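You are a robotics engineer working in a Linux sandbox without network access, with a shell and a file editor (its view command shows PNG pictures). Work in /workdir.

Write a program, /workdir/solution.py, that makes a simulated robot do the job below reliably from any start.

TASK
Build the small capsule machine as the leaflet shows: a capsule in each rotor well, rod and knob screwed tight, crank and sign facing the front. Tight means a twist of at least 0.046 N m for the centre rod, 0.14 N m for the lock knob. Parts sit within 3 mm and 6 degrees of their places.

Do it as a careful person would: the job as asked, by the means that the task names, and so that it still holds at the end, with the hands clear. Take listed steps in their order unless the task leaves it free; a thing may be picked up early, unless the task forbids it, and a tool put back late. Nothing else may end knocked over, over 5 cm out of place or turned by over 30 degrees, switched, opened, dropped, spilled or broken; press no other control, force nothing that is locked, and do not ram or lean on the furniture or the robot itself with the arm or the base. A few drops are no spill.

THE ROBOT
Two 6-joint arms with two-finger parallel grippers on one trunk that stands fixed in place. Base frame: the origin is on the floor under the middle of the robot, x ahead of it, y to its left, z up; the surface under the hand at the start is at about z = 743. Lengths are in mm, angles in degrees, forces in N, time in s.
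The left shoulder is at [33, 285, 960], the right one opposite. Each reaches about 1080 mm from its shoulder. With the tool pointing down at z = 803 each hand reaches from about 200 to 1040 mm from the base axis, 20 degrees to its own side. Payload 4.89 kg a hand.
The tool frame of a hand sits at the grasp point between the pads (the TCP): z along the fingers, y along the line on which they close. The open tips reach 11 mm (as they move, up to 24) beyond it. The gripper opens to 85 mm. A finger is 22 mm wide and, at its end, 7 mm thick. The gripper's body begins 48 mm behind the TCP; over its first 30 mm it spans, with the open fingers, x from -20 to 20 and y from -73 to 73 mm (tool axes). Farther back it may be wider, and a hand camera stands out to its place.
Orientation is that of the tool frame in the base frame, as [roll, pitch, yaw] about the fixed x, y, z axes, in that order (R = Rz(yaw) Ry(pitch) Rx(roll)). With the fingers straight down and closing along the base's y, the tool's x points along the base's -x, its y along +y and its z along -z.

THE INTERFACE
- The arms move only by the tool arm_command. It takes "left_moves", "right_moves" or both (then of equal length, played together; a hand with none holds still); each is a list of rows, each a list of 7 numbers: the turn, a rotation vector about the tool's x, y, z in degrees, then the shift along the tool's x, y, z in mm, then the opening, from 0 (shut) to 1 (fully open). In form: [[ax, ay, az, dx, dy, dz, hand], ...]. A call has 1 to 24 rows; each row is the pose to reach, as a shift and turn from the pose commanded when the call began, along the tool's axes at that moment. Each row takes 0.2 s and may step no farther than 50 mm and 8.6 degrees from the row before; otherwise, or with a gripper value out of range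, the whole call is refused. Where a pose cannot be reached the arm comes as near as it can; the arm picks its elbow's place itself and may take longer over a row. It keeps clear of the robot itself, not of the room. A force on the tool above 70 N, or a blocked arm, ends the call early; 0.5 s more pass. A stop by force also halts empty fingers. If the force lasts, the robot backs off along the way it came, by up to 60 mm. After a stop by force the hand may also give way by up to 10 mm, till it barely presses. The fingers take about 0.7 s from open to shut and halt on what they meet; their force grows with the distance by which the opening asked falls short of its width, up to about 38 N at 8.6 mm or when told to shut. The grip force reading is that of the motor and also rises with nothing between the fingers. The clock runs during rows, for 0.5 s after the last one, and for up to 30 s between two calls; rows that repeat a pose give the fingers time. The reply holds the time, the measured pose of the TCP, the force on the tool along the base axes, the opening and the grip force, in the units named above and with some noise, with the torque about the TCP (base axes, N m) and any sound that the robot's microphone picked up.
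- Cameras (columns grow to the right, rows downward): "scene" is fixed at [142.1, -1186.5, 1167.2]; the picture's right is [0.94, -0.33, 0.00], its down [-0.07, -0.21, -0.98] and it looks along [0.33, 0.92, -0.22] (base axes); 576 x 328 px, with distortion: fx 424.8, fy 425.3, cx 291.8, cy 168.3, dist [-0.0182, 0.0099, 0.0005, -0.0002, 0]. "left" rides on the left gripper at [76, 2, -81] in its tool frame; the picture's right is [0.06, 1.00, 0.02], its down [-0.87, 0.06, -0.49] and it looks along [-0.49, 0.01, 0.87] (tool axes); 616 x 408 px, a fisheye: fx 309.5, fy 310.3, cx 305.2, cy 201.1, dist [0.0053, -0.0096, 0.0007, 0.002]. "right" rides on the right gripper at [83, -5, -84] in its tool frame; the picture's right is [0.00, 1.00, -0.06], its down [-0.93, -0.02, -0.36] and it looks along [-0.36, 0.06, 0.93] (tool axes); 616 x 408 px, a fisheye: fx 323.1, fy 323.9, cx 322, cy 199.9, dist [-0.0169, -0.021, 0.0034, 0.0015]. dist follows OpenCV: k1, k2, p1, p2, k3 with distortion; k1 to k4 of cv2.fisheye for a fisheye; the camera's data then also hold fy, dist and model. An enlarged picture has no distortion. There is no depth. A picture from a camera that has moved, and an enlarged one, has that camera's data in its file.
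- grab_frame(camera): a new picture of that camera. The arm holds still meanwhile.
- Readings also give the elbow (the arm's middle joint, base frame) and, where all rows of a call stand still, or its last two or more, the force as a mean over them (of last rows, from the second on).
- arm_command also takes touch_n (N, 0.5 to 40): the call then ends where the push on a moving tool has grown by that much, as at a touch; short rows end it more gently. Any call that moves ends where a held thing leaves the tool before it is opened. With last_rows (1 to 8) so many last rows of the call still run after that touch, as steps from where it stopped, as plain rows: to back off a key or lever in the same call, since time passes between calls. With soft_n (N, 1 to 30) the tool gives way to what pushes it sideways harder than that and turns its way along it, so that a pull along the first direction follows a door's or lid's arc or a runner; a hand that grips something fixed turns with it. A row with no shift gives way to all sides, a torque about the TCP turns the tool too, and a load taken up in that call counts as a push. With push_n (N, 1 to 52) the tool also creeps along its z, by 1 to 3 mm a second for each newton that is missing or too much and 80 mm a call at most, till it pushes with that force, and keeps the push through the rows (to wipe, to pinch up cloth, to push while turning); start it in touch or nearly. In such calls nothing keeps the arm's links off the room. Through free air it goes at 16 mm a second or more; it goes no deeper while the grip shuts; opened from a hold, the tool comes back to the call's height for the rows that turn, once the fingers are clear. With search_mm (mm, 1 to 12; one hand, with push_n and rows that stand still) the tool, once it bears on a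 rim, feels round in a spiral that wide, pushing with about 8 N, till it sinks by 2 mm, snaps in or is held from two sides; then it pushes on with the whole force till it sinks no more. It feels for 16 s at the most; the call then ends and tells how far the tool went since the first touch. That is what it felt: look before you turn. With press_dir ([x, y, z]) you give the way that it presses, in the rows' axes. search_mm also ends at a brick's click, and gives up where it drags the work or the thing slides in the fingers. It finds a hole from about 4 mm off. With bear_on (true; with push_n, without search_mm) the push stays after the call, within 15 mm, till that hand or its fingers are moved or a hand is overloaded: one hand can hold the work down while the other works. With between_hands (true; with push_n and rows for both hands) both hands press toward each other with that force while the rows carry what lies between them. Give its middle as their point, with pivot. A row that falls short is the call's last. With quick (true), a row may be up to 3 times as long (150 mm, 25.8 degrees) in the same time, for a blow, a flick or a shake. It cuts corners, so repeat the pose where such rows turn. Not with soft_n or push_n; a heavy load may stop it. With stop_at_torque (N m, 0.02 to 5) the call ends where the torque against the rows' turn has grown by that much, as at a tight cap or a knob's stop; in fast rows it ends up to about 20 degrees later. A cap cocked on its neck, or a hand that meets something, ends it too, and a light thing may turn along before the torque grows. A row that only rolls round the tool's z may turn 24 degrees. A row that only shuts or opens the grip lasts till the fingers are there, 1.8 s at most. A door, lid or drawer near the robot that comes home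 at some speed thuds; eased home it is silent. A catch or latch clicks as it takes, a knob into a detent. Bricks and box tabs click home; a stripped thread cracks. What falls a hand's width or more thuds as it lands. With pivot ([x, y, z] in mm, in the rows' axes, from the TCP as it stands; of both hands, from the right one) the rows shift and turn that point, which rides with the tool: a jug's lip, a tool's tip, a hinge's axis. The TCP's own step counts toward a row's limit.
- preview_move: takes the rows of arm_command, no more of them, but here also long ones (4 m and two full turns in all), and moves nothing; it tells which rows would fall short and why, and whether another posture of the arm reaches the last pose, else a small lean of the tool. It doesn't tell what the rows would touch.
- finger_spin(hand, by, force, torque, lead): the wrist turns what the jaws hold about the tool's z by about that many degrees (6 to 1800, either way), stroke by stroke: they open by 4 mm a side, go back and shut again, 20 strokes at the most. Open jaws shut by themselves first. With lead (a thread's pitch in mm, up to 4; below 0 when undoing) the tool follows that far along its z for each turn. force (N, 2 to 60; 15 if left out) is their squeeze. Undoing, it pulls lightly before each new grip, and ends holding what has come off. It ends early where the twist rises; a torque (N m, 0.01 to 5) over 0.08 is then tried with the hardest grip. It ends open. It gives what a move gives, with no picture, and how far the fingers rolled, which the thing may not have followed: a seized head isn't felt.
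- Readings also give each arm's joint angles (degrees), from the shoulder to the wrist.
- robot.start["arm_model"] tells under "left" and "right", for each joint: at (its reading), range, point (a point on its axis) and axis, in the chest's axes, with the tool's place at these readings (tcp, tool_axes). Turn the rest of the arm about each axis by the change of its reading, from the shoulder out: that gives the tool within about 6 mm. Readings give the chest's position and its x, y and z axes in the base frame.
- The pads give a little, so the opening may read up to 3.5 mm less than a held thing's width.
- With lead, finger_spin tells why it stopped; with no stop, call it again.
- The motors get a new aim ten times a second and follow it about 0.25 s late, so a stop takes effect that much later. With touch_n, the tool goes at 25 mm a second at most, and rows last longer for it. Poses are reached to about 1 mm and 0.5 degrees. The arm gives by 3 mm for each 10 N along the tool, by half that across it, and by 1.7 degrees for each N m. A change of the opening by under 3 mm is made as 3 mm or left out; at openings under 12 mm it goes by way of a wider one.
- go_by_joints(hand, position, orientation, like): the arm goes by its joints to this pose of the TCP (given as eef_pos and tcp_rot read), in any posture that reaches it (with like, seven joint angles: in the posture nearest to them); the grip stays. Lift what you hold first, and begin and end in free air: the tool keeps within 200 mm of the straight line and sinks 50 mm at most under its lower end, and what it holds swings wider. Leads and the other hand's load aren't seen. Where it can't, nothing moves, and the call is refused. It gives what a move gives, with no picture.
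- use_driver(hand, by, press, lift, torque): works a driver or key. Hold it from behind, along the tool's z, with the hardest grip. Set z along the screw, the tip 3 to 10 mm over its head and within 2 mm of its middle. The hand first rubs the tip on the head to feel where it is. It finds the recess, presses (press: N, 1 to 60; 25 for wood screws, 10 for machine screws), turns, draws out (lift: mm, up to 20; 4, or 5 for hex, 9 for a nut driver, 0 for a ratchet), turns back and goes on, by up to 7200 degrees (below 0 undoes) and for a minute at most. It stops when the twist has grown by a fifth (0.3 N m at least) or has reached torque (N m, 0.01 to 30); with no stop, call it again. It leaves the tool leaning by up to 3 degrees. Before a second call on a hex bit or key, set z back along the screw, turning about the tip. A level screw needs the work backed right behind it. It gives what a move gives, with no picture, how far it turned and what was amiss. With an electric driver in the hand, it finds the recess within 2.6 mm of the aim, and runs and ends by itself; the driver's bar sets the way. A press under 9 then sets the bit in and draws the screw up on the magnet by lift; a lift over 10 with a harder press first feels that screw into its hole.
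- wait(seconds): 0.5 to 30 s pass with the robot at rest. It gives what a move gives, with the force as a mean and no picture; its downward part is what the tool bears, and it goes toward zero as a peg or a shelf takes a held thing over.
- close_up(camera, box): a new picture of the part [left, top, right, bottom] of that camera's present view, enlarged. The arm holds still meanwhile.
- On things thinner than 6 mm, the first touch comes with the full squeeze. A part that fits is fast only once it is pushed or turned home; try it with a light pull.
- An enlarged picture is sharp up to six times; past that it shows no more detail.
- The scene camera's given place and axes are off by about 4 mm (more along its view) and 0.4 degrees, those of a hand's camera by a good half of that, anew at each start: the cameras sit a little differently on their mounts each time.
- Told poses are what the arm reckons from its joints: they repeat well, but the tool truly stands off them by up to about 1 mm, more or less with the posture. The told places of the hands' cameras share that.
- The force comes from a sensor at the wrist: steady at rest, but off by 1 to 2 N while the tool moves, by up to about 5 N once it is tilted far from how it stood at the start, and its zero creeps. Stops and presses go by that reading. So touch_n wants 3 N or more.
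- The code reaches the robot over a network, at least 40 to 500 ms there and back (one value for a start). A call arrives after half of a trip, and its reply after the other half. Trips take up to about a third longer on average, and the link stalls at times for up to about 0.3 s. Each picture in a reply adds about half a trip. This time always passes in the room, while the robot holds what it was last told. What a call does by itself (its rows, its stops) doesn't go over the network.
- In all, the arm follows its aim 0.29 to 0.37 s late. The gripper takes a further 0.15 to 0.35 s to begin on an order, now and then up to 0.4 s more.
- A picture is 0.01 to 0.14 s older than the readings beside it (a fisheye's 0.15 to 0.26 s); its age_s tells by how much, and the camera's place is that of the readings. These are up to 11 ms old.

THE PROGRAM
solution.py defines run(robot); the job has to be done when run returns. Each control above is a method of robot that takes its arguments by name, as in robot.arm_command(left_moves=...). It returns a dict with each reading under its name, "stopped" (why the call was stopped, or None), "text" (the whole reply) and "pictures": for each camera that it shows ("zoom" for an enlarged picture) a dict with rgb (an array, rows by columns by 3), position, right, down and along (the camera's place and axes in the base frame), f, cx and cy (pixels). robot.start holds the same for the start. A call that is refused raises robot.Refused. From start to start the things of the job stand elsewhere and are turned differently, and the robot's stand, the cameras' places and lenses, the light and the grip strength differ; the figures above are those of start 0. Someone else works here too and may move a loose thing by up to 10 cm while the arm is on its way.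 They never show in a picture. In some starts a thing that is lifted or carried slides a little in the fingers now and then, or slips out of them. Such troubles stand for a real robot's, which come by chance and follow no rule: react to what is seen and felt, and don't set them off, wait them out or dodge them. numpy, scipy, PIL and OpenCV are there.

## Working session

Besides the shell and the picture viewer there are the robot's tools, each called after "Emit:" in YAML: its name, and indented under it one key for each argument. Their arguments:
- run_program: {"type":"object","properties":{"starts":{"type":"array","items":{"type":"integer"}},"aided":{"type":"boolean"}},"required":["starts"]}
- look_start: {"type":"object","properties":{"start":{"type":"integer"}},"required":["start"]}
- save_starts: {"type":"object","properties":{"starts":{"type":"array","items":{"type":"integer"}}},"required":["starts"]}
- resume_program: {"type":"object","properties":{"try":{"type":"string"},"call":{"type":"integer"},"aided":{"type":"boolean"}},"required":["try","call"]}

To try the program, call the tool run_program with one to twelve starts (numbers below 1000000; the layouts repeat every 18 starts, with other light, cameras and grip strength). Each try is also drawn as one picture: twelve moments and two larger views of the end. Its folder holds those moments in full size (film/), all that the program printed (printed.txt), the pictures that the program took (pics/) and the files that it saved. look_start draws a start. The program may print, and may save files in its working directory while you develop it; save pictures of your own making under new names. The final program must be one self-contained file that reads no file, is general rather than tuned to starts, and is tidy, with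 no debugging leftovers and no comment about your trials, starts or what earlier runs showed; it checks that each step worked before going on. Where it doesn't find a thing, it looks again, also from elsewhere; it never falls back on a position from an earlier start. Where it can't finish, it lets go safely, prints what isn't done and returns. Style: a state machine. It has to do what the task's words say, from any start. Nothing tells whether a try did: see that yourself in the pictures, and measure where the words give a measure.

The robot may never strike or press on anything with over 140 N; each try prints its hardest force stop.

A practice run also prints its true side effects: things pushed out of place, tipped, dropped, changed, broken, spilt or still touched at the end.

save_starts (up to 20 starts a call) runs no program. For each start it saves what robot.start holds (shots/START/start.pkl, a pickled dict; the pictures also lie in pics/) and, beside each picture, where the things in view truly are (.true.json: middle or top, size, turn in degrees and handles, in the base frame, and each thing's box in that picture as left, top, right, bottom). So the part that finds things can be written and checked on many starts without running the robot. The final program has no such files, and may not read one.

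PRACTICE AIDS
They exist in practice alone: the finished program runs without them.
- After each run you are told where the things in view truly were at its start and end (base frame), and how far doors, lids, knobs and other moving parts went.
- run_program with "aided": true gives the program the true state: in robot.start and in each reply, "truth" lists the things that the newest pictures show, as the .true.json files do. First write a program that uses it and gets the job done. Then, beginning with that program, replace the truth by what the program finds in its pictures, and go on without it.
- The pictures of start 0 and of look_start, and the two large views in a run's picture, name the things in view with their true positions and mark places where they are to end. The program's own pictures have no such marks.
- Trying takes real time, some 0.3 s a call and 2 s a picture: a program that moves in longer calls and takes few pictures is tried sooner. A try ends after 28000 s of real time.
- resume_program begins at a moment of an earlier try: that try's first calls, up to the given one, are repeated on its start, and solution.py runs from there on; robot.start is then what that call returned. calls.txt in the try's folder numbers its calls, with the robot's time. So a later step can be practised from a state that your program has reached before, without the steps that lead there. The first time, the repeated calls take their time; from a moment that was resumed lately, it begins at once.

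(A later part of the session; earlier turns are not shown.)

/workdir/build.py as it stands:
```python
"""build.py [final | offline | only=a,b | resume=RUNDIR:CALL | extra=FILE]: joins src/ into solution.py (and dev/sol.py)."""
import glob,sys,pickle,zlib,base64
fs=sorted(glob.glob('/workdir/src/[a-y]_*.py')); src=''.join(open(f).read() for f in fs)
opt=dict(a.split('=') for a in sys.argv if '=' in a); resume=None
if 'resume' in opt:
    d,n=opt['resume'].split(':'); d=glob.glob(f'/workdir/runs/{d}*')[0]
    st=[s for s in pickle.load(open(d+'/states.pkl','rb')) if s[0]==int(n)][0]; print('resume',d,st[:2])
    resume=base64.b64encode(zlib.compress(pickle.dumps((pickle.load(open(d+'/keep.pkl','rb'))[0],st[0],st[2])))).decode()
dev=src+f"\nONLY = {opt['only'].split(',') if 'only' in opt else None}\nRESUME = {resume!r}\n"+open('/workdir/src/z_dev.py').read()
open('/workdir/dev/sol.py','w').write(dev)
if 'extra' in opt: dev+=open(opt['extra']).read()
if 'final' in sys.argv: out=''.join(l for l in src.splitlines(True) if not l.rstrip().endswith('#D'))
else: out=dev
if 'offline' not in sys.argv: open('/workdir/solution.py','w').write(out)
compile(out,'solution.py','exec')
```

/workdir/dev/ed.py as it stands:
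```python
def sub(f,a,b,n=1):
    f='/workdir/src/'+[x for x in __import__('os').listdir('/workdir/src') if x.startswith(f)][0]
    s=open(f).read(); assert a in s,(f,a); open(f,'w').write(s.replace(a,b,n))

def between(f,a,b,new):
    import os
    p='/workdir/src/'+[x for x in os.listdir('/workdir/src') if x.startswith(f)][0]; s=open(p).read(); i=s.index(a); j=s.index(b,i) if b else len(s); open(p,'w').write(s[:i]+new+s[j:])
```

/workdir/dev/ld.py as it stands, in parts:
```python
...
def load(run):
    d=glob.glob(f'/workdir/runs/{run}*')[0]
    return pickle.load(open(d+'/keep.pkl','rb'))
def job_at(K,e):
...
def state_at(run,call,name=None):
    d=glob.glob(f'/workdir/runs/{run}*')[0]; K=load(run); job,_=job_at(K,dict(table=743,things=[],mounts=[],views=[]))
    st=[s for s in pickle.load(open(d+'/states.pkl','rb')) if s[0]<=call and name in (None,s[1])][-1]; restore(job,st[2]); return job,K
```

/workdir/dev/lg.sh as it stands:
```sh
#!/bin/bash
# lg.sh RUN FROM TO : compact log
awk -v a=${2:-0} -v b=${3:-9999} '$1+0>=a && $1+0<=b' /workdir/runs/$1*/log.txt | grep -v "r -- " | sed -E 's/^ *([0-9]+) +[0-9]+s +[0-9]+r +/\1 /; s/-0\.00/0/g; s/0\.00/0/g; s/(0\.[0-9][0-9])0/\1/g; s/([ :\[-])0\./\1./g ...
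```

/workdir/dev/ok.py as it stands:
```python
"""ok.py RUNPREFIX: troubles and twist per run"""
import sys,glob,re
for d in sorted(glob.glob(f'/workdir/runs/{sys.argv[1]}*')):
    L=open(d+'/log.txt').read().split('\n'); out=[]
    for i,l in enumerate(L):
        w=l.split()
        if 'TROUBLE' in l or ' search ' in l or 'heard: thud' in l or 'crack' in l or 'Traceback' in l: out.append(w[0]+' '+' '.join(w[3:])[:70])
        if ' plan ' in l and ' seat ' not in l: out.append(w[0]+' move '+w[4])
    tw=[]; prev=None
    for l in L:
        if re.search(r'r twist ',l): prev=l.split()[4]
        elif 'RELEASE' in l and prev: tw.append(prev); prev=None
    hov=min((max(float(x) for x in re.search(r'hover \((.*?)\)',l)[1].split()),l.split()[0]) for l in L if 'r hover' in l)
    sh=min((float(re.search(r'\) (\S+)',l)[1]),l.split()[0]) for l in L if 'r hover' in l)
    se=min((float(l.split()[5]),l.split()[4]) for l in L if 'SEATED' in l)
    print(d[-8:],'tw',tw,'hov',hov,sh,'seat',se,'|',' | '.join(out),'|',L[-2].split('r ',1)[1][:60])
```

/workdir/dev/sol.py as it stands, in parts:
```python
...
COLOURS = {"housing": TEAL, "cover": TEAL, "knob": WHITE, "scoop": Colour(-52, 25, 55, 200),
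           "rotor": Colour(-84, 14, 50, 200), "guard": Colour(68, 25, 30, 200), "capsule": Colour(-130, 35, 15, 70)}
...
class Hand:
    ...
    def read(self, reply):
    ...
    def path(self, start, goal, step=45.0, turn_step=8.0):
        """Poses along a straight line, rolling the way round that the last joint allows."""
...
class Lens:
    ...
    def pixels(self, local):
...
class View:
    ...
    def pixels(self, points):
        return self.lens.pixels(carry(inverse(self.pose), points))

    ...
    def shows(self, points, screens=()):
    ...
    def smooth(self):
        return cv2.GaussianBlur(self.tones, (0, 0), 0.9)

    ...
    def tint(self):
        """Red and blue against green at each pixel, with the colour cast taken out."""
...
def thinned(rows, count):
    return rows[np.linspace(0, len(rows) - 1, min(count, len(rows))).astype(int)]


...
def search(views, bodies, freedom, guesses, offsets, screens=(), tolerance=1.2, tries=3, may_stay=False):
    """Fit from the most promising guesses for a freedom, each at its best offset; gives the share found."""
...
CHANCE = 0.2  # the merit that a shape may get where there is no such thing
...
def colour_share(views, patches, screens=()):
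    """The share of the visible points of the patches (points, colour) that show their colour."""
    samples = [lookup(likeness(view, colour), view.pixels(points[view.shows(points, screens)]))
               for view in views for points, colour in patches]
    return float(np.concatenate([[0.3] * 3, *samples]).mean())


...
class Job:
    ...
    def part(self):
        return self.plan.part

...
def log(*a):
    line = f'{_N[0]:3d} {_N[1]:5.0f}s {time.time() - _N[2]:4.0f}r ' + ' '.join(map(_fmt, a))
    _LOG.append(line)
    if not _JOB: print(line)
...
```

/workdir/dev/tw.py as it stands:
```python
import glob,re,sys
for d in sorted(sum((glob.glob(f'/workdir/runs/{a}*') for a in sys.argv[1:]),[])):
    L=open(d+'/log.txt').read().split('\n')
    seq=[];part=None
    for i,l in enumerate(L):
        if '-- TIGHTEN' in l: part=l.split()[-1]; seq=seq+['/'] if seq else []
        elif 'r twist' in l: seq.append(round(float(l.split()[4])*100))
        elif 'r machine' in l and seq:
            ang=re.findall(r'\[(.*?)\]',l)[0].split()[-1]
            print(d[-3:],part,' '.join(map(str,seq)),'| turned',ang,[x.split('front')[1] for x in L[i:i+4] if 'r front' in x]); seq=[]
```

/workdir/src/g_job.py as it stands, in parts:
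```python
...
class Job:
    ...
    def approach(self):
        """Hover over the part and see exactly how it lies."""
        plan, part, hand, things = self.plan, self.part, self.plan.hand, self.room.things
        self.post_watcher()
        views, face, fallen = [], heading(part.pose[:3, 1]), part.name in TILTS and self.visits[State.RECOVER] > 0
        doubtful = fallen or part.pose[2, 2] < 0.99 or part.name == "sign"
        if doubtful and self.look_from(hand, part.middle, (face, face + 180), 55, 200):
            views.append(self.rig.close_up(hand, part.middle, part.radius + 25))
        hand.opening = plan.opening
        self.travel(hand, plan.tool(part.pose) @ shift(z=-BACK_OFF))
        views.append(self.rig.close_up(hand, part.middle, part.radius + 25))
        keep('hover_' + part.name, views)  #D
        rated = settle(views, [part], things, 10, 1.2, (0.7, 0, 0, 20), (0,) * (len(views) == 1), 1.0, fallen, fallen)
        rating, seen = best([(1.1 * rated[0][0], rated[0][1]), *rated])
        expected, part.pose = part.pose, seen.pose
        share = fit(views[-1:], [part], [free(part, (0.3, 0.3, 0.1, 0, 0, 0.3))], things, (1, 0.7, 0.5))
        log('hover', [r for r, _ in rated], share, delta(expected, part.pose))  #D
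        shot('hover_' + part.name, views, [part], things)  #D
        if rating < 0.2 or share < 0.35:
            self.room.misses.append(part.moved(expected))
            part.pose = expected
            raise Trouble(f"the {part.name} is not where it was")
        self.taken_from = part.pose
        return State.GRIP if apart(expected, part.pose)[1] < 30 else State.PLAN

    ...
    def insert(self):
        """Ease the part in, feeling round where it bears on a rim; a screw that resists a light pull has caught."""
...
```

```bash
cd /workdir && export OMP_NUM_THREADS=1 && grep -n "def tint" -B1 -A12 src/d_vision.py; cat > dev/t39.py <<'EOF'
from ld import *
import sol,sys,os,time
for d in sorted(sum((glob.glob(f'/workdir/runs/{a}*') for a in sys.argv[1:]),[])):
    d=os.path.basename(d); K=load(d); out={}
    for e in K[1:]:
        n=e['tag'][6:]
        if not e['tag'].startswith('hover_') or n not in COLOURS: continue
        job,views=job_at(K,e); v=views[-1]; b=job.part; p=thinned(b.skin,400); p=p[v.shows(p,job.room.things)]
        px=np.rint(v.pixels(p)).astype(int); t=np.median(v.tint[px[:,1],px[:,0]],0)
        print(d[-3:],n,v.hand.name[0],round(np.degrees(np.arctan2(t[1],t[0]))),round(float(np.hypot(*t))),round(colour_share([v],[(p,COLOURS[n])]),2))
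EOF
cd dev && (python3 t39.py 035 028 046 > /tmp/a.txt & python3 t39.py 036 048 > /tmp/b.txt; wait; cat /tmp/a.txt /tmp/b.txt > /tmp/c.txt); python3 - <<'EOF'
import collections,numpy as np
D=collections.defaultdict(list)
for l in open('/tmp/c.txt'):
    w=l.split(); D[w[1]].append((float(w[5]),w[0],w[2],int(w[3]),int(w[4])))
for n,v in D.items():
    a=np.array([(x[3]%360,x[4]) for x in v]); print(n,len(v),'hue',np.percentile(a[:,0],[0,10,50,90,100]),'str',np.percentile(a[:,1],[0,10,50,90,100]),sorted(v)[:6])
EOF
```

```text
94-    @functools.cached_property
95:    def tint(self):
96-        """Red and blue against green at each pixel, with the colour cast taken out."""
97-        tint = self.smooth[..., [0, 2]] - self.smooth[..., [1]]
98-        bright, white = tint[::3, ::3][self.rgb[::3, ::3].min(-1) > 90], np.zeros(2)
99-        for _ in range(4):
100-            near = length(bright - white) < 11
101-            white = bright[near].mean(0) if near.sum() > 50 else white
102-        return (tint - white).astype(np.float32)
103-
104-    @functools.cached_property
105-    def noise(self):
106-        blurred = cv2.blur(self.smooth, (1, 5))
107-        return max(0.3, float(np.median(length(blurred[:, 1:] - blurred[:, :-1]))))
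housing 25 hue [139.  167.4 176.  184.2 297. ] str [13.  58.8 74.  93.  97. ] [(0.32, '139', 'l', -63, 37), (0.45, '141', 'l', 139, 13), (0.69, '141', 'l', 170, 81), (0.72, '163', 'l', 179, 62), (0.75, '157', 'l', -175, 66), (0.75, '166', 'r', 176, 61)]
scoop 35 hue [296.  306.4 318.  335.  340. ] str [ 32.  64.  88. 110. 137.] [(0.01, '135', 'r', -20, 32), (0.51, '139', 'r', -25, 64), (0.52, '121', 'l', -24, 60), (0.54, '134', 'r', -22, 64), (0.62, '157', 'l', -25, 77), (0.64, '162', 'l', -29, 64)]
rotor 35 hue [268.  276.4 281.  288.4 333. ] str [ 44.   65.4  90.  111.  117. ] [(0.03, '156', 'l', -27, 44), (0.53, '163', 'l', -68, 93), (0.57, '166', 'r', -68, 67), (0.66, '157', 'l', -70, 56), (0.73, '114', 'r', -76, 89), (0.73, '165', 'l', -75, 99)]
capsule 121 hue [208. 223. 234. 250. 313.] str [ 3. 20. 28. 34. 40.] [(0.02, '138', 'l', -80, 4), (0.02, '166', 'r', -56, 3), (0.02, '166', 'r', -47, 3), (0.04, '161', 'l', -72, 4), (0.4, '142', 'l', -99, 13), (0.47, '142', 'l', -108, 13)]
guard 36 hue [ 56.   60.   64.   69.5 327. ] str [36. 49. 59. 69. 80.] [(0.01, '123', 'l', -33, 36), (0.8, '137', 'r', 62, 49), (0.82, '123', 'l', 57, 52), (0.82, '137', 'r', 63, 50), (0.82, '143', 'l', 62, 62), (0.82, '159', 'l', 64, 49)]
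cover 35 hue [159.  169.4 178.  185.  189. ] str [45.  52.8 64.  78.8 83. ] [(0.63, '135', 'r', 170, 45), (0.63, '164', 'r', 170, 52), (0.66, '121', 'r', -174, 60), (0.66, '137', 'r', -177, 59), (0.67, '157', 'r', 179, 50), (0.68, '163', 'r', 175, 58)]
knob 34 hue [ 10.  304.4 335.5 346.  356. ] str [ 0.   2.   3.   3.7 16. ] [(0.59, '163', 'l', 10, 16), (0.67, '165', 'l', -22, 3), (0.71, '136', 'l', -28, 2), (0.71, '141', 'l', -31, 5), (0.72, '114', 'r', -23, 2), (0.72, '158', 'l', -16, 2)]
```

```bash
cd /workdir && export OMP_NUM_THREADS=1 && cat > dev/t40.py <<'EOF'
from ld import *
import sol,sys,os,time
for d in sorted(sum((glob.glob(f'/workdir/runs/{a}*') for a in sys.argv[1:]),[])):
    d=os.path.basename(d); K=load(d); out={}
    for e in K[1:]:
        job,views=job_at(K,e)
        for v in views:
            w=(v.smooth[0,0,[0,2]]-v.smooth[0,0,1])-v.tint[0,0]
            print(d[-3:],e['tag'],v.hand.name[0],round(float(w[0]),1),round(float(w[1]),1))
EOF
cd dev && (python3 t40.py 035 028 046 > /tmp/a.txt & python3 t40.py 036 048 > /tmp/b.txt; wait; cat /tmp/a.txt /tmp/b.txt > /tmp/c.txt); python3 - <<'EOF'
import collections,numpy as np
R=[l.split() for l in open('/tmp/c.txt')]
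G=collections.defaultdict(list)
for r in R:
    if r[1]=='survey': G[r[0],r[2]].append((float(r[3]),float(r[4])))
M={k:np.median(v,0) for k,v in G.items()}
a=np.array(list(M.values())); print('casts',np.percentile(np.hypot(*a.T),[0,50,90,100]),a.min(0),a.max(0))
dv=sorted(((round(float(np.hypot(*(np.array(r[3:],float)-M[r[0],r[2]]))),1),*r) for r in R),reverse=True)
print(len(dv),np.percentile([x[0] for x in dv],[50,90,99])); 
for x in dv[:14]: print(x)
EOF
```

```text
casts [ 1.22065556  7.47895067 12.59521264 14.40138882] [ -5.3 -13.7] [14.4  8. ]
4478 [ 5.1 11.9 17. ]
(26.7, '160', 'check_plate', 'l', '-12.2', '-1.6')
(25.6, '163', 'calib', 'l', '-11.7', '7.2')
(25.3, '161', 'hover_capsule', 'l', '-17.1', '-13.2')
(24.6, '160', 'align_plate', 'l', '-10.2', '-1.3')
(23.3, '160', 'align_plate', 'l', '-8.8', '-1.7')
(22.2, '166', 'hover_capsule', 'r', '-8.1', '-16.1')
(21.7, '166', 'hover_capsule', 'r', '-7.8', '-15.7')
(21.4, '142', 'hover_capsule', 'l', '-18.3', '-2.0')
(20.6, '142', 'hover_capsule', 'l', '-17.5', '-1.7')
(20.3, '133', 'hover_plate', 'r', '21.3', '-10.2')
(20.0, '159', 'seek_cover', 'r', '9.6', '-13.8')
(19.7, '118', 'align_plate', 'l', '-0.5', '-15.3')
(19.1, '114', 'seek_guard', 'l', '17.8', '-1.2')
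(18.9, '118', 'align_plate', 'l', '-0.3', '-14.5')
```

```bash
cd /workdir && python3 - <<'EOF'
import sys; sys.path.insert(0,'dev')
from ed import *
sub('g','if rating < 0.2 or share < 0.35:','if share < (0.35 if rating > CHANCE else 0.93):')
EOF
grep -h "r hover" runs/0[2-4]*/log.txt | python3 -c "
import sys,re
v=[]
for l in sys.stdin:
    m=re.search(r'hover \((.*?)\) (\S+)',l)
    if m: v.append((max(map(float,m[1].split())),float(m[2])))
print(sorted(x for x in v if x[0]<0.23))"; python3 build.py
```

```text
[(0.003, 0.053), (0.018, 0.109), (0.025, 0.111), (0.026, 0.125), (0.058, 0.333), (0.118, 0.536), (0.13, 0.252), (0.184, 0.638), (0.185, 0.51), (0.186, 1.0), (0.198, 1.0), (0.202, 1.0), (0.203, 0.278), (0.204, 0.344), (0.207, 0.51), (0.207, 1.0), (0.215, 0.484), (0.218, 0.492), (0.22, 0.73)]
```

Emit:
run_program:
  starts: [161,167,168,169,170,171]

```text
start 161: the program ran to its end; ended at 1049 s after 368 calls; force stops 0; side effects: none; picture: runs/049_start161/film.png
truly, at the start (base frame, mm): machine housing middle [715.0, 100.0, 802.0], turned 159.0 degrees; prize scoop middle [547.0, -1.0, 760.0], turned -140.0 degrees; coin plate middle [513.0, -135.0, 758.0], turned -70.0 degrees; capsule rotor middle [935.0, -196.0, 763.0], turned -68.0 degrees; mini capsule middle [632.0, 396.0, 770.0], turned -115.0 degrees; mini capsule middle [643.0, 363.0, 770.0], turned 92.0 degrees; mini capsule middle [655.0, 329.0, 770.0], turned 164.0 degrees; mini capsule middle [666.0, 295.0, 770.0], turned -154.0 degrees; rotor guard middle [512.0, 362.0, 758.0], turned -170.0 degrees; capsule hopper middle [747.0, -58.0, 789.0], turned -173.0 degrees; hopper cover middle [464.0, 232.0, 759.0], turned -172.0 degrees; header sign middle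 [567.0, -298.0, 776.0], turned 86.0 degrees; centre rod middle [677.0, 262.0, 797.0], turned 55.0 degrees; lock knob middle [462.0, 328.0, 759.0], turned -29.0 degrees; leaflet middle [837.0, 472.0, 880.0], turned -94.0 degrees; capsule holder middle [653.0, 334.0, 757.0], turned -71.0 degrees
truly, at the end (base frame, mm): machine housing middle [657.0, 98.0, 802.0], turned -142.0 degrees; prize scoop middle [636.0, 126.0, 765.0], turned -143.0 degrees; coin plate middle [620.0, 146.0, 807.0], turned -142.0 degrees; capsule rotor middle [660.0, 94.0, 842.0], turned -52.0 degrees; mini capsule middle [677.0, 72.0, 842.0], turned -142.0 degrees; mini capsule middle [642.0, 117.0, 842.0], turned 79.0 degrees; mini capsule middle [637.0, 77.0, 842.0], turned 179.0 degrees; mini capsule middle [683.0, 112.0, 842.0], turned -89.0 degrees; rotor guard middle [660.0, 94.0, 866.0], turned 158.0 degrees; capsule hopper middle [660.0, 95.0, 868.0], turned -143.0 degrees; hopper cover middle [660.0, 95.0, 912.0], turned -142.0 degrees; header sign middle [684.0, 64.0, 935.0], turned -143.0 degrees; centre rod middle [660.0, 95.0, 890.0], turned 152.0 degrees; lock knob middle [660.0, 95.0, 933.0], turned -53.0 degrees; slotted holder middle [570.0, -259.0, 757.0], turned -94.0 degrees; capsule holder middle [652.0, 334.0, 757.0], turned -71.0 degrees
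APPROACH: the scoop is not where it was
The machine is built.

start 167: the program ran to its end; ended at 1022 s after 334 calls; force stops 0; side effects: none; picture: runs/049_start167/film.png
truly, at the start (base frame, mm): machine housing middle [686.0, -163.0, 797.0], turned -68.0 degrees; prize scoop middle [708.0, 127.0, 753.0], turned 102.0 degrees; coin plate middle [788.0, -513.0, 751.0], turned -24.0 degrees; capsule rotor middle [477.0, -600.0, 756.0], turned -69.0 degrees; mini capsule middle [825.0, 125.0, 764.0], turned -140.0 degrees; mini capsule middle [812.0, 90.0, 764.0], turned 112.0 degrees; mini capsule middle [798.0, 55.0, 764.0], turned -144.0 degrees; mini capsule middle [784.0, 21.0, 764.0], turned -144.0 degrees; rotor guard middle [501.0, -144.0, 752.0], turned -162.0 degrees; capsule hopper middle [622.0, -342.0, 783.0], turned -170.0 degrees; hopper cover middle [511.0, 2.0, 753.0], turned -80.0 degrees; header sign middle [459.0, -358.0, 770.0], turned 127.0 degrees; centre rod middle [770.0, -14.0, 792.0], turned -39.0 degrees; lock knob middle [749.0, 230.0, 752.0], turned -90.0 degrees; slotted holder middle [435.0, -325.0, 750.0], turned -53.0 degrees; capsule holder middle [800.0, 61.0, 750.0], turned -112.0 degrees
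truly, at the end (base frame, mm): machine housing middle [660.0, -140.0, 797.0], turned 172.0 degrees; prize scoop middle [665.0, -103.0, 758.0], turned -8.0 degrees; coin plate middle [669.0, -76.0, 803.0], turned 172.0 degrees; capsule rotor middle [659.0, -144.0, 840.0], turned -8.0 degrees; mini capsule middle [655.0, -174.0, 839.0], turned 153.0 degrees; mini capsule middle [630.0, -140.0, 839.0], turned 78.0 degrees; mini capsule middle [690.0, -148.0, 839.0], turned -164.0 degrees; mini capsule middle [663.0, -114.0, 839.0], turned -94.0 degrees; rotor guard middle [659.0, -144.0, 865.0], turned -167.0 degrees; capsule hopper middle [659.0, -143.0, 867.0], turned 172.0 degrees; hopper cover middle [659.0, -144.0, 914.0], turned 172.0 degrees; header sign middle [654.0, -184.0, 937.0], turned 172.0 degrees; centre rod middle [659.0, -144.0, 889.0], turned -34.0 degrees; lock knob middle [659.0, -144.0, 935.0], turned 29.0 degrees; slotted holder middle [435.0, -325.0, 750.0], turned -53.0 degrees
The machine is built.

start 168: the program ran to its end; ended at 1081 s after 342 calls; force stops 0; side effects: none; picture: runs/049_start168/film.png
truly, at the start (base frame, mm): machine housing middle [554.0, -41.0, 790.0], turned 122.0 degrees; prize scoop middle [699.0, 66.0, 748.0], turned 108.0 degrees; coin plate middle [601.0, -176.0, 746.0], turned 159.0 degrees; capsule rotor middle [812.0, -201.0, 751.0], turned -10.0 degrees; mini capsule middle [550.0, 385.0, 758.0], turned 70.0 degrees; mini capsule middle [563.0, 353.0, 758.0], turned -77.0 degrees; mini capsule middle [577.0, 320.0, 758.0], turned 72.0 degrees; mini capsule middle [591.0, 287.0, 758.0], turned -38.0 degrees; rotor guard middle [374.0, 329.0, 746.0], turned 2.0 degrees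; capsule hopper middle [397.0, 4.0, 777.0], turned -125.0 degrees; hopper cover middle [492.0, 171.0, 747.0], turned 74.0 degrees; header sign middle [426.0, -280.0, 764.0], turned 109.0 degrees; centre rod middle [604.0, 254.0, 784.0], turned -48.0 degrees; lock knob middle [416.0, -104.0, 747.0], turned -32.0 degrees; leaflet middle [835.0, 350.0, 862.0], turned -88.0 degrees; slotted holder middle [413.0, -243.0, 744.0], turned -71.0 degrees
truly, at the end (base frame, mm): machine housing middle [574.0, -27.0, 790.0], turned 67.0 degrees; prize scoop middle [608.0, -42.0, 753.0], turned 67.0 degrees; coin plate middle [630.0, -51.0, 795.0], turned 67.0 degrees; capsule rotor middle [571.0, -25.0, 830.0], turned -22.0 degrees; mini capsule middle [561.0, -52.0, 829.0], turned 0.0 degrees; mini capsule middle [598.0, -36.0, 829.0], turned -120.0 degrees; mini capsule middle [582.0, 2.0, 829.0], turned 2.0 degrees; mini capsule middle [544.0, -15.0, 829.0], turned -83.0 degrees; rotor guard middle [571.0, -26.0, 853.0], turned -69.0 degrees; capsule hopper middle [571.0, -26.0, 856.0], turned 157.0 degrees; hopper cover middle [571.0, -26.0, 900.0], turned 67.0 degrees; header sign middle [535.0, -11.0, 922.0], turned 67.0 degrees; centre rod middle [571.0, -26.0, 877.0], turned -8.0 degrees; lock knob middle [571.0, -26.0, 920.0], turned -67.0 degrees; slotted holder middle [413.0, -243.0, 744.0], turned -71.0 degrees; capsule holder middle [575.0, 324.0, 744.0], turned -67.0 degrees
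The machine is built.

start 169: the program ran to its end; ended at 1118 s after 352 calls; force stops 0; side effects: none; picture: runs/049_start169/film.png
truly, at the start (base frame, mm): machine housing middle [579.0, -63.0, 790.0], turned -10.0 degrees; prize scoop middle [506.0, 289.0, 749.0], turned 109.0 degrees; coin plate middle [416.0, -366.0, 747.0], turned 98.0 degrees; capsule rotor middle [476.0, 64.0, 752.0], turned -134.0 degrees; mini capsule middle [686.0, 196.0, 759.0], turned -67.0 degrees; mini capsule middle [691.0, 161.0, 759.0], turned -9.0 degrees; mini capsule middle [695.0, 126.0, 759.0], turned 134.0 degrees; mini capsule middle [700.0, 91.0, 759.0], turned -124.0 degrees; rotor guard middle [408.0, -100.0, 747.0], turned 26.0 degrees; capsule hopper middle [743.0, -164.0, 777.0], turned -90.0 degrees; hopper cover middle [623.0, -438.0, 748.0], turned -45.0 degrees; header sign middle [476.0, -266.0, 765.0], turned 97.0 degrees; centre rod middle [704.0, 56.0, 785.0], turned -13.0 degrees; lock knob middle [632.0, 244.0, 748.0], turned -105.0 degrees; slotted holder middle [471.0, -227.0, 745.0], turned -83.0 degrees; capsule holder middle [695.0, 131.0, 745.0], turned -83.0 degrees
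truly, at the end (base frame, mm): machine housing middle [576.0, -66.0, 790.0], turned -7.0 degrees; prize scoop middle [571.0, -101.0, 754.0], turned 173.0 degrees; coin plate middle [569.0, -126.0, 795.0], turned -7.0 degrees; capsule rotor middle [576.0, -62.0, 831.0], turned -97.0 degrees; mini capsule middle [605.0, -67.0, 830.0], turned -45.0 degrees; mini capsule middle [572.0, -92.0, 830.0], turned -74.0 degrees; mini capsule middle [548.0, -60.0, 830.0], turned 159.0 degrees; mini capsule middle [580.0, -35.0, 830.0], turned -175.0 degrees; rotor guard middle [576.0, -63.0, 854.0], turned 32.0 degrees; capsule hopper middle [576.0, -63.0, 856.0], turned -97.0 degrees; hopper cover middle [576.0, -63.0, 900.0], turned -7.0 degrees; header sign middle [581.0, -24.0, 922.0], turned -7.0 degrees; centre rod middle [576.0, -62.0, 877.0], turned 6.0 degrees; lock knob middle [576.0, -62.0, 920.0], turned -4.0 degrees; slotted holder middle [471.0, -227.0, 745.0], turned -83.0 degrees
The machine is built.

start 170: the program ran to its end; ended at 1528 s after 505 calls; force stops 0; side effects: wr knob is still touched; wr knob was dropped, not set down; picture: runs/049_start170/film.png
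truly, at the start (base frame, mm): machine housing middle [453.0, -87.0, 795.0], turned 6.0 degrees; prize scoop middle [525.0, -310.0, 751.0], turned -178.0 degrees; coin plate middle [557.0, -231.0, 748.0], turned 47.0 degrees; capsule rotor middle [459.0, 41.0, 754.0], turned 37.0 degrees; mini capsule middle [602.0, 147.0, 761.0], turned -64.0 degrees; mini capsule middle [621.0, 115.0, 761.0], turned 123.0 degrees; mini capsule middle [639.0, 82.0, 761.0], turned -107.0 degrees; mini capsule middle [657.0, 49.0, 761.0], turned -34.0 degrees; rotor guard middle [466.0, 177.0, 749.0], turned 150.0 degrees; capsule hopper middle [674.0, -92.0, 781.0], turned 94.0 degrees; hopper cover middle [635.0, -468.0, 750.0], turned 20.0 degrees; header sign middle [422.0, -506.0, 768.0], turned 66.0 degrees; centre rod middle [675.0, 17.0, 789.0], turned -136.0 degrees; lock knob middle [496.0, 335.0, 749.0], turned 164.0 degrees; leaflet middle [862.0, 165.0, 867.0], turned -94.0 degrees; capsule holder middle [636.0, 87.0, 747.0], turned -61.0 degrees
truly, at the end (base frame, mm): machine housing middle [453.0, -88.0, 795.0], turned 4.0 degrees; prize scoop middle [455.0, -126.0, 756.0], turned -176.0 degrees; coin plate middle [457.0, -153.0, 800.0], turned 4.0 degrees; capsule rotor middle [453.0, -84.0, 837.0], turned 4.0 degrees; mini capsule middle [451.0, -53.0, 836.0], turned -111.0 degrees; mini capsule middle [423.0, -85.0, 836.0], turned 99.0 degrees; mini capsule middle [455.0, -114.0, 836.0], turned -151.0 degrees; mini capsule middle [483.0, -81.0, 836.0], turned -99.0 degrees; rotor guard middle [453.0, -85.0, 862.0], turned 138.0 degrees; capsule hopper middle [453.0, -84.0, 864.0], turned 94.0 degrees; hopper cover middle [452.0, -84.0, 911.0], turned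 4.0 degrees; header sign middle [422.0, -506.0, 768.0], turned 66.0 degrees; centre rod middle [453.0, -84.0, 887.0], turned 175.0 degrees; lock knob middle [101.0, 15.0, 150.0], turned 94.0 degrees; slotted holder middle [439.0, -468.0, 747.0], turned -114.0 degrees
CARRY: the guard slipped out of the fingers
CARRY: the knob slipped out of the fingers
Not seen: knob
Not seen: knob
Not seen: knob
Not seen: knob
Not seen: knob
Not seen: knob
Not seen: knob
Not seen: knob
Not seen: knob
Not done: knob, sign

start 171: the program ran to its end; ended at 1350 s after 397 calls; force stops 0; side effects: none; picture: runs/049_start171/film.png
truly, at the start (base frame, mm): machine housing middle [709.0, -110.0, 788.0], turned -165.0 degrees; prize scoop middle [882.0, 34.0, 746.0], turned -107.0 degrees; coin plate middle [562.0, -188.0, 743.0], turned 131.0 degrees; capsule rotor middle [645.0, 95.0, 749.0], turned -42.0 degrees; mini capsule middle [803.0, 214.0, 755.0], turned -71.0 degrees; mini capsule middle [799.0, 178.0, 755.0], turned -179.0 degrees; mini capsule middle [795.0, 143.0, 755.0], turned -81.0 degrees; mini capsule middle [791.0, 107.0, 755.0], turned -136.0 degrees; rotor guard middle [648.0, -271.0, 744.0], turned -17.0 degrees; capsule hopper middle [885.0, -162.0, 775.0], turned 89.0 degrees; hopper cover middle [827.0, -488.0, 745.0], turned 48.0 degrees; header sign middle [587.0, -438.0, 762.0], turned 79.0 degrees; centre rod middle [786.0, 72.0, 783.0], turned -94.0 degrees; lock knob middle [713.0, 283.0, 744.0], turned -53.0 degrees; slotted holder middle [595.0, -399.0, 742.0], turned -101.0 degrees
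truly, at the end (base frame, mm): machine housing middle [707.0, -122.0, 788.0], turned -180.0 degrees; prize scoop middle [707.0, -85.0, 750.0], turned -179.0 degrees; coin plate middle [707.0, -60.0, 793.0], turned -180.0 degrees; capsule rotor middle [708.0, -126.0, 829.0], turned -90.0 degrees; mini capsule middle [679.0, -125.0, 828.0], turned -87.0 degrees; mini capsule middle [737.0, -125.0, 828.0], turned 129.0 degrees; mini capsule middle [708.0, -154.0, 828.0], turned -62.0 degrees; mini capsule middle [708.0, -96.0, 828.0], turned 161.0 degrees; rotor guard middle [708.0, -126.0, 852.0], turned -4.0 degrees; capsule hopper middle [708.0, -126.0, 855.0], turned 91.0 degrees; hopper cover middle [708.0, -126.0, 899.0], turned -179.0 degrees; header sign middle [709.0, -165.0, 922.0], turned -179.0 degrees; lock knob middle [707.0, -126.0, 919.0], turned 12.0 degrees; slotted holder middle [595.0, -399.0, 742.0], turned -101.0 degrees
GRIP: the cover slipped out of the fingers
GRIP: the sign slipped out of the fingers
The machine is built.
```

```bash
cd /workdir && python3 dev/tw.py 049 | cut -c1-150; python3 dev/ok.py 049 | cut -c1-400
```

```text
161 rod 2 9 10 10 13 9 12 | turned -0.59 [' (0.675 0.088 0.038 0.014)']
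161 knob 3 4 4 4 3 0 3 2 / 11 13 17 18 19 22 21 26 29 29 | turned -1.22 [' (0.840 0.185 0.001 0.002)']
167 rod 7 27 39 | turned -0.14 [' (0.911 0.050 0.269 0.183)']
167 knob 5 6 11 11 10 12 22 25 28 28 30 33 | turned -0.09 [' (0.992 0.114 0.126 0.028)']
168 rod 4 29 33 | turned -15.15 [' (0.521 0.074 0.001 0.027)']
168 knob 5 5 9 9 13 14 19 22 21 23 18 20 12 20 32 22 22 19 26 26 38 | turned -39.72 [' (0.991 0.077 0.068 0.004)']
169 rod 4 10 12 12 9 12 10 | turned -0.06 [' (0.851 0.013 0.040 0.015)']
169 knob 1 1 1 -1 0 -1 0 -1 / 0 2 1 1 2 2 2 2 / 7 10 11 15 15 19 20 19 25 26 28 31 34 | turned -0.12 [' (0.946 0.043 0.002 0.003)']
170 rod 3 13 23 | turned -4.19 [' (0.691 0.002 0.001 0.057)']
171 rod 6 30 25 | turned -13.77 [' (0.838 0.034 0.003 0.004)']
171 knob 0 1 -1 2 -2 2 0 0 / 0 5 8 8 11 15 15 8 17 22 19 25 26 30 32 | turned -1.92 [' (0.962 0.018 0.104 0.021)']
start161 tw ['0.120', '0.290'] hov (0.044, '72') (0.101, '72') seat (0.669, 'knob') | 36 move housing | 72 TROUBLE the scoop is not where it was | end; left to do: () cpu 129.6
start167 tw ['0.390', '0.330'] hov (0.416, '114') (0.565, '114') seat (0.588, 'sign') | 36 move housing | end; left to do: () cpu 120.6
start168 tw ['0.330', '0.380'] hov (0.199, '159') (0.674, '112') seat (0.63, 'plate') | 36 move housing | end; left to do: () cpu 103.3
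start169 tw ['0.100', '0.340'] hov (0.454, '105') (0.674, '105') seat (0.716, 'knob') | 243 search 0.527 [5.14 -3.83 0.53 0.28 0.94 3.86] [3.30 -1.40 5.70] | end; left to do: () cpu 113.5
start170 tw ['0.230'] hov (0.435, '102') (0.5, '102') seat (0.749, 'rod') | 211 TROUBLE the guard slipped out of the fingers | 291 search 0.223 [-0.08 -0.38 0.22 -0.44 1.28 -0.31] [-1.20 1.90 6.10] | 305 > arm_command (heard: thud stopped in row 4 (left hand): the held thin | 305 TROUBLE the knob slipped out of the fingers | 306 > arm_command (heard: thud) | end; left to do: (knob sign) cpu 594.9
start171 tw ['0.250', '0.320'] hov (0.402, '102') (0.699, '376') seat (0.655, 'plate') | 236 search 0.062 [-2.27 -1.62 0.06 -0.09 0.68 1.45] [-2.60 -0.10 8.70] | 247 TROUBLE the cover slipped out of the fingers | 349 TROUBLE the sign slipped out of the fingers | end; left to do: () cpu 244.4
```

```bash
cd /workdir && export OMP_NUM_THREADS=1 && dev/lg.sh 049_start170 295 307 230; cat > dev/t41.py <<'EOF'
from ld import *
import sol,sys,os,re
for d in sorted(sum((glob.glob(f'/workdir/runs/{a}*') for a in sys.argv[1:]),[])):
    if not os.path.exists(d+'/states.pkl'): continue
    L=open(d+'/log.txt').read().split('\n'); d=os.path.basename(d)
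    for i,l in enumerate(L):
        if 'slipped out' in l:
            n=int(l.split()[0]); st=[x for x in L[:i] if ' -- ' in x][-1].split()[4]; row=re.search(r'row (\d+)',L[i-1])
            info=''
            try:
                job,K=state_at(d,n,'RECOVER'); h=job.plan.hand; b=job.room.borders
                p=job.part.middle; info=f"at {p[:2].round()} h {job.part.bottom-job.room.table:.0f} inside {(b[:,3]-b[:,:3]@p)[2:].round()}"
                nx=[x for x in L[i:] if ' things ' in x][0]; m=re.findall(job.part.name+r':(-?\d+),(-?\d+)',nx)
                info+=' went '+str([int(np.hypot(int(a)-p[0],int(c)-p[1])) for a,c in m])
            except Exception as e: info+=repr(e)[:40]
            print(d[-3:],n,st,l.split()[5],row and row[1],info)
EOF
cd dev; python3 t41.py 02 03 04
```

```text
295 machine (0.799 .753) [.12 -.89 -.44 1.83] [.93 .55 .24]
295 SEATED cover .824 .575 [-.28 .54 -.11 .17 .01 -.11]
295 plan knob left seat 00 46.6 [0 0 4.93]
299 hover (0.514 .218) .694 [.71 .18 -1.06 0 0 2.16]
302 grip 28.1 28.6 [.20 .65 -1.08] [.70 .30 0]
305 > arm_command (heard: thud stopped in row 4 (left hand): the held thing left the tool; the commanded pose is now the measured one)
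305 TROUBLE the knob slipped out of the fingers
306 > arm_command (heard: thud)
122 288 CARRY knob 8 at [498. 286.] h 177 inside [931. 139.] went [37]
123 266 CARRY cover 16 at [ 727. -383.] h 211 inside [322. 283.] went [35]
129 57 CARRY plate 8 at [ 471. -220.] h 124 inside [579. 205.] went [114]
131 56 GRIP plate 4 at [ 787. -515.] h 36 inside [355. 481.] went [31]
111 127 GRIP sign 4 at [ 439. -429.] h 33 inside [373. 203.] went [0]
110 45 CARRY housing 5 at [690. -54.] h 38 inside [654. 328.] went []
110 124 CARRY rotor 8 at [562.  85.] h 131 inside [759. 170.] went [28]
110 229 CARRY rod 12 at [519. -19.] h 257 inside [647. 153.] went [53]
110 467 CARRY knob 14 at [657. 274.] h 212 inside [965. 216.] went [129]
110 589 CARRY sign 13 at [568. -37.] h 234 inside [642. 205.] went [84]
114 324 CARRY guard 8 at [373. 328.] h 171 inside [970. 114.] went [4]
114 356 CARRY guard 18 at [444. 192.] h 209 inside [825. 164.] went [32]
118 133 CARRY rotor 6 at [ 689. -151.] h 91 inside [399. 240.] went [57]
121 78 CARRY scoop 11 at [353. 417.] h 202 inside [1018.   29.] went [41]
132 223 CARRY guard 11 at [379. 319.] h 208 inside [956. 119.] went [11]
135 86 CARRY scoop 24 at [580. -20.] h 55 inside [716.  81.] went [1]
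135 360 CARRY sign 5 at [ 587. -438.] h 123 inside [305. 154.] went [1]
137 291 CARRY cover 6 at [ 725. -549.] h 137 inside [231. 387.] went [0]
156 267 CARRY cover 8 at [ 810. -288.] h 163 inside [319. 480.] went [1]
159 260 CARRY cover 18 at [ 716. -361.] h 211 inside [342. 281.] went [11]
166 278 CARRY knob 4 at [579. 117.] h 108 inside [880. 201.] went [59]
170 211 CARRY guard 4 at [465. 178.] h 101 inside [938.  92.] went [15]
170 305 CARRY knob 4 at [464.  14.] h 220 inside [777. 116.] went []
171 247 GRIP cover 4 at [ 827. -488.] h 35 inside [292. 403.] went [1]
171 349 GRIP sign 4 at [ 587. -438.] h 39 inside [304. 159.] went [1]
```

```bash
cd /workdir && python3 build.py final && python3 dev/lint.py; cp solution.py /tmp/final_v3.py; rm -rf /tmp/src_v049; cp -r src /tmp/src_v049; head -32 solution.py; grep -n "#" solution.py | cut -c1-150
```

```text
unused arg outline eye 129
"""Builds the capsule machine: plate, scoop, rotor, rod, four capsules, guard, hopper, cover, knob and sign.

The hand cameras survey the table, and shape models of the parts are laid on the pictures. For each part one hand
takes it and fits it by sight and touch while the other watches from the side; then the part is checked on its seat.
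Job is the state machine that runs these steps, and looks again where one of them did not work.
"""
import collections
import contextlib
import copy
import enum
import functools
import itertools
from dataclasses import dataclass, replace

import cv2
import numpy as np
from scipy.spatial import KDTree
from scipy.spatial.transform import Rotation

HANDS = ("left", "right")
X, Y, Z = np.eye(3)


# ---------------------------------------------------------------- poses (4 x 4, mm, degrees)

def pose(position=(0, 0, 0), axes=None):
    result = np.eye(4)
    result[:3, 3] = position
    if axes is not None:
        result[:3, :3] = axes
    return result

24:# ---------------------------------------------------------------- poses (4 x 4, mm, degrees)
87:# ---------------------------------------------------------------- solids
340:# ---------------------------------------------------------------- the kit
341:# Sizes are nominal: the kit's common scale is measured. In every part's frame z is up and -y is the front.
403:# How many there are of each loose thing, the easiest to find first.
422:# The turns at which a part has much the same outline, and the small shapes and coloured patches that tell them apart.
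434:# How parts lie on the table, as tilts about their x: the usual one first, and those that look alike in pairs.
440:# The level tops on which a part may land, and the places of parts in their holders.
487:    spare: float = 0.0  # how far short of the way's end the fingers may let go
488:    torque: float = 0.0  # the least twist that counts as tight, N m
506:# ---------------------------------------------------------------- the arms
510:BEND_RANGE = (-172.0, 140.0)  # of the joint at the end of the forearm
737:# ---------------------------------------------------------------- pictures
913:# ---------------------------------------------------------------- fitting shapes to pictures
1014:# ---------------------------------------------------------------- finding things on the table
1020:CHANCE = 0.2  # the merit that a shape may get where there is no such thing
1021:SCATTER = 150.0  # how far a part that falls is likely to get
1330:# ---------------------------------------------------------------- free space
1349:        self.machine = {}  # the things that are built so far, with their poses in the housing's frame
1350:        self.borders = None  # far, left, right and near; walls stand at the first two
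1351:        self.misses = []  # things that a close look did not bear out
1481:# ---------------------------------------------------------------- planning
1488:MEETING_SPOTS = ([(500, 320), (600, 320), (700, 320)], [(400, 440), (500, 440)], [(400, 520), (500, 520)])  # ahead, up
1502:    onward: "Plan" = None  # the plan of the hand that takes the part over
1804:# ---------------------------------------------------------------- the job
1833:               State.RECOVER: 6}  # for each step
1900:    # ------------------------------------------------------------ moving
1979:    # ------------------------------------------------------------ looking
2045:    # ------------------------------------------------------------ states: finding the things
2153:    # ------------------------------------------------------------ states: taking and carrying
2279:    # ------------------------------------------------------------ states: fitting
```

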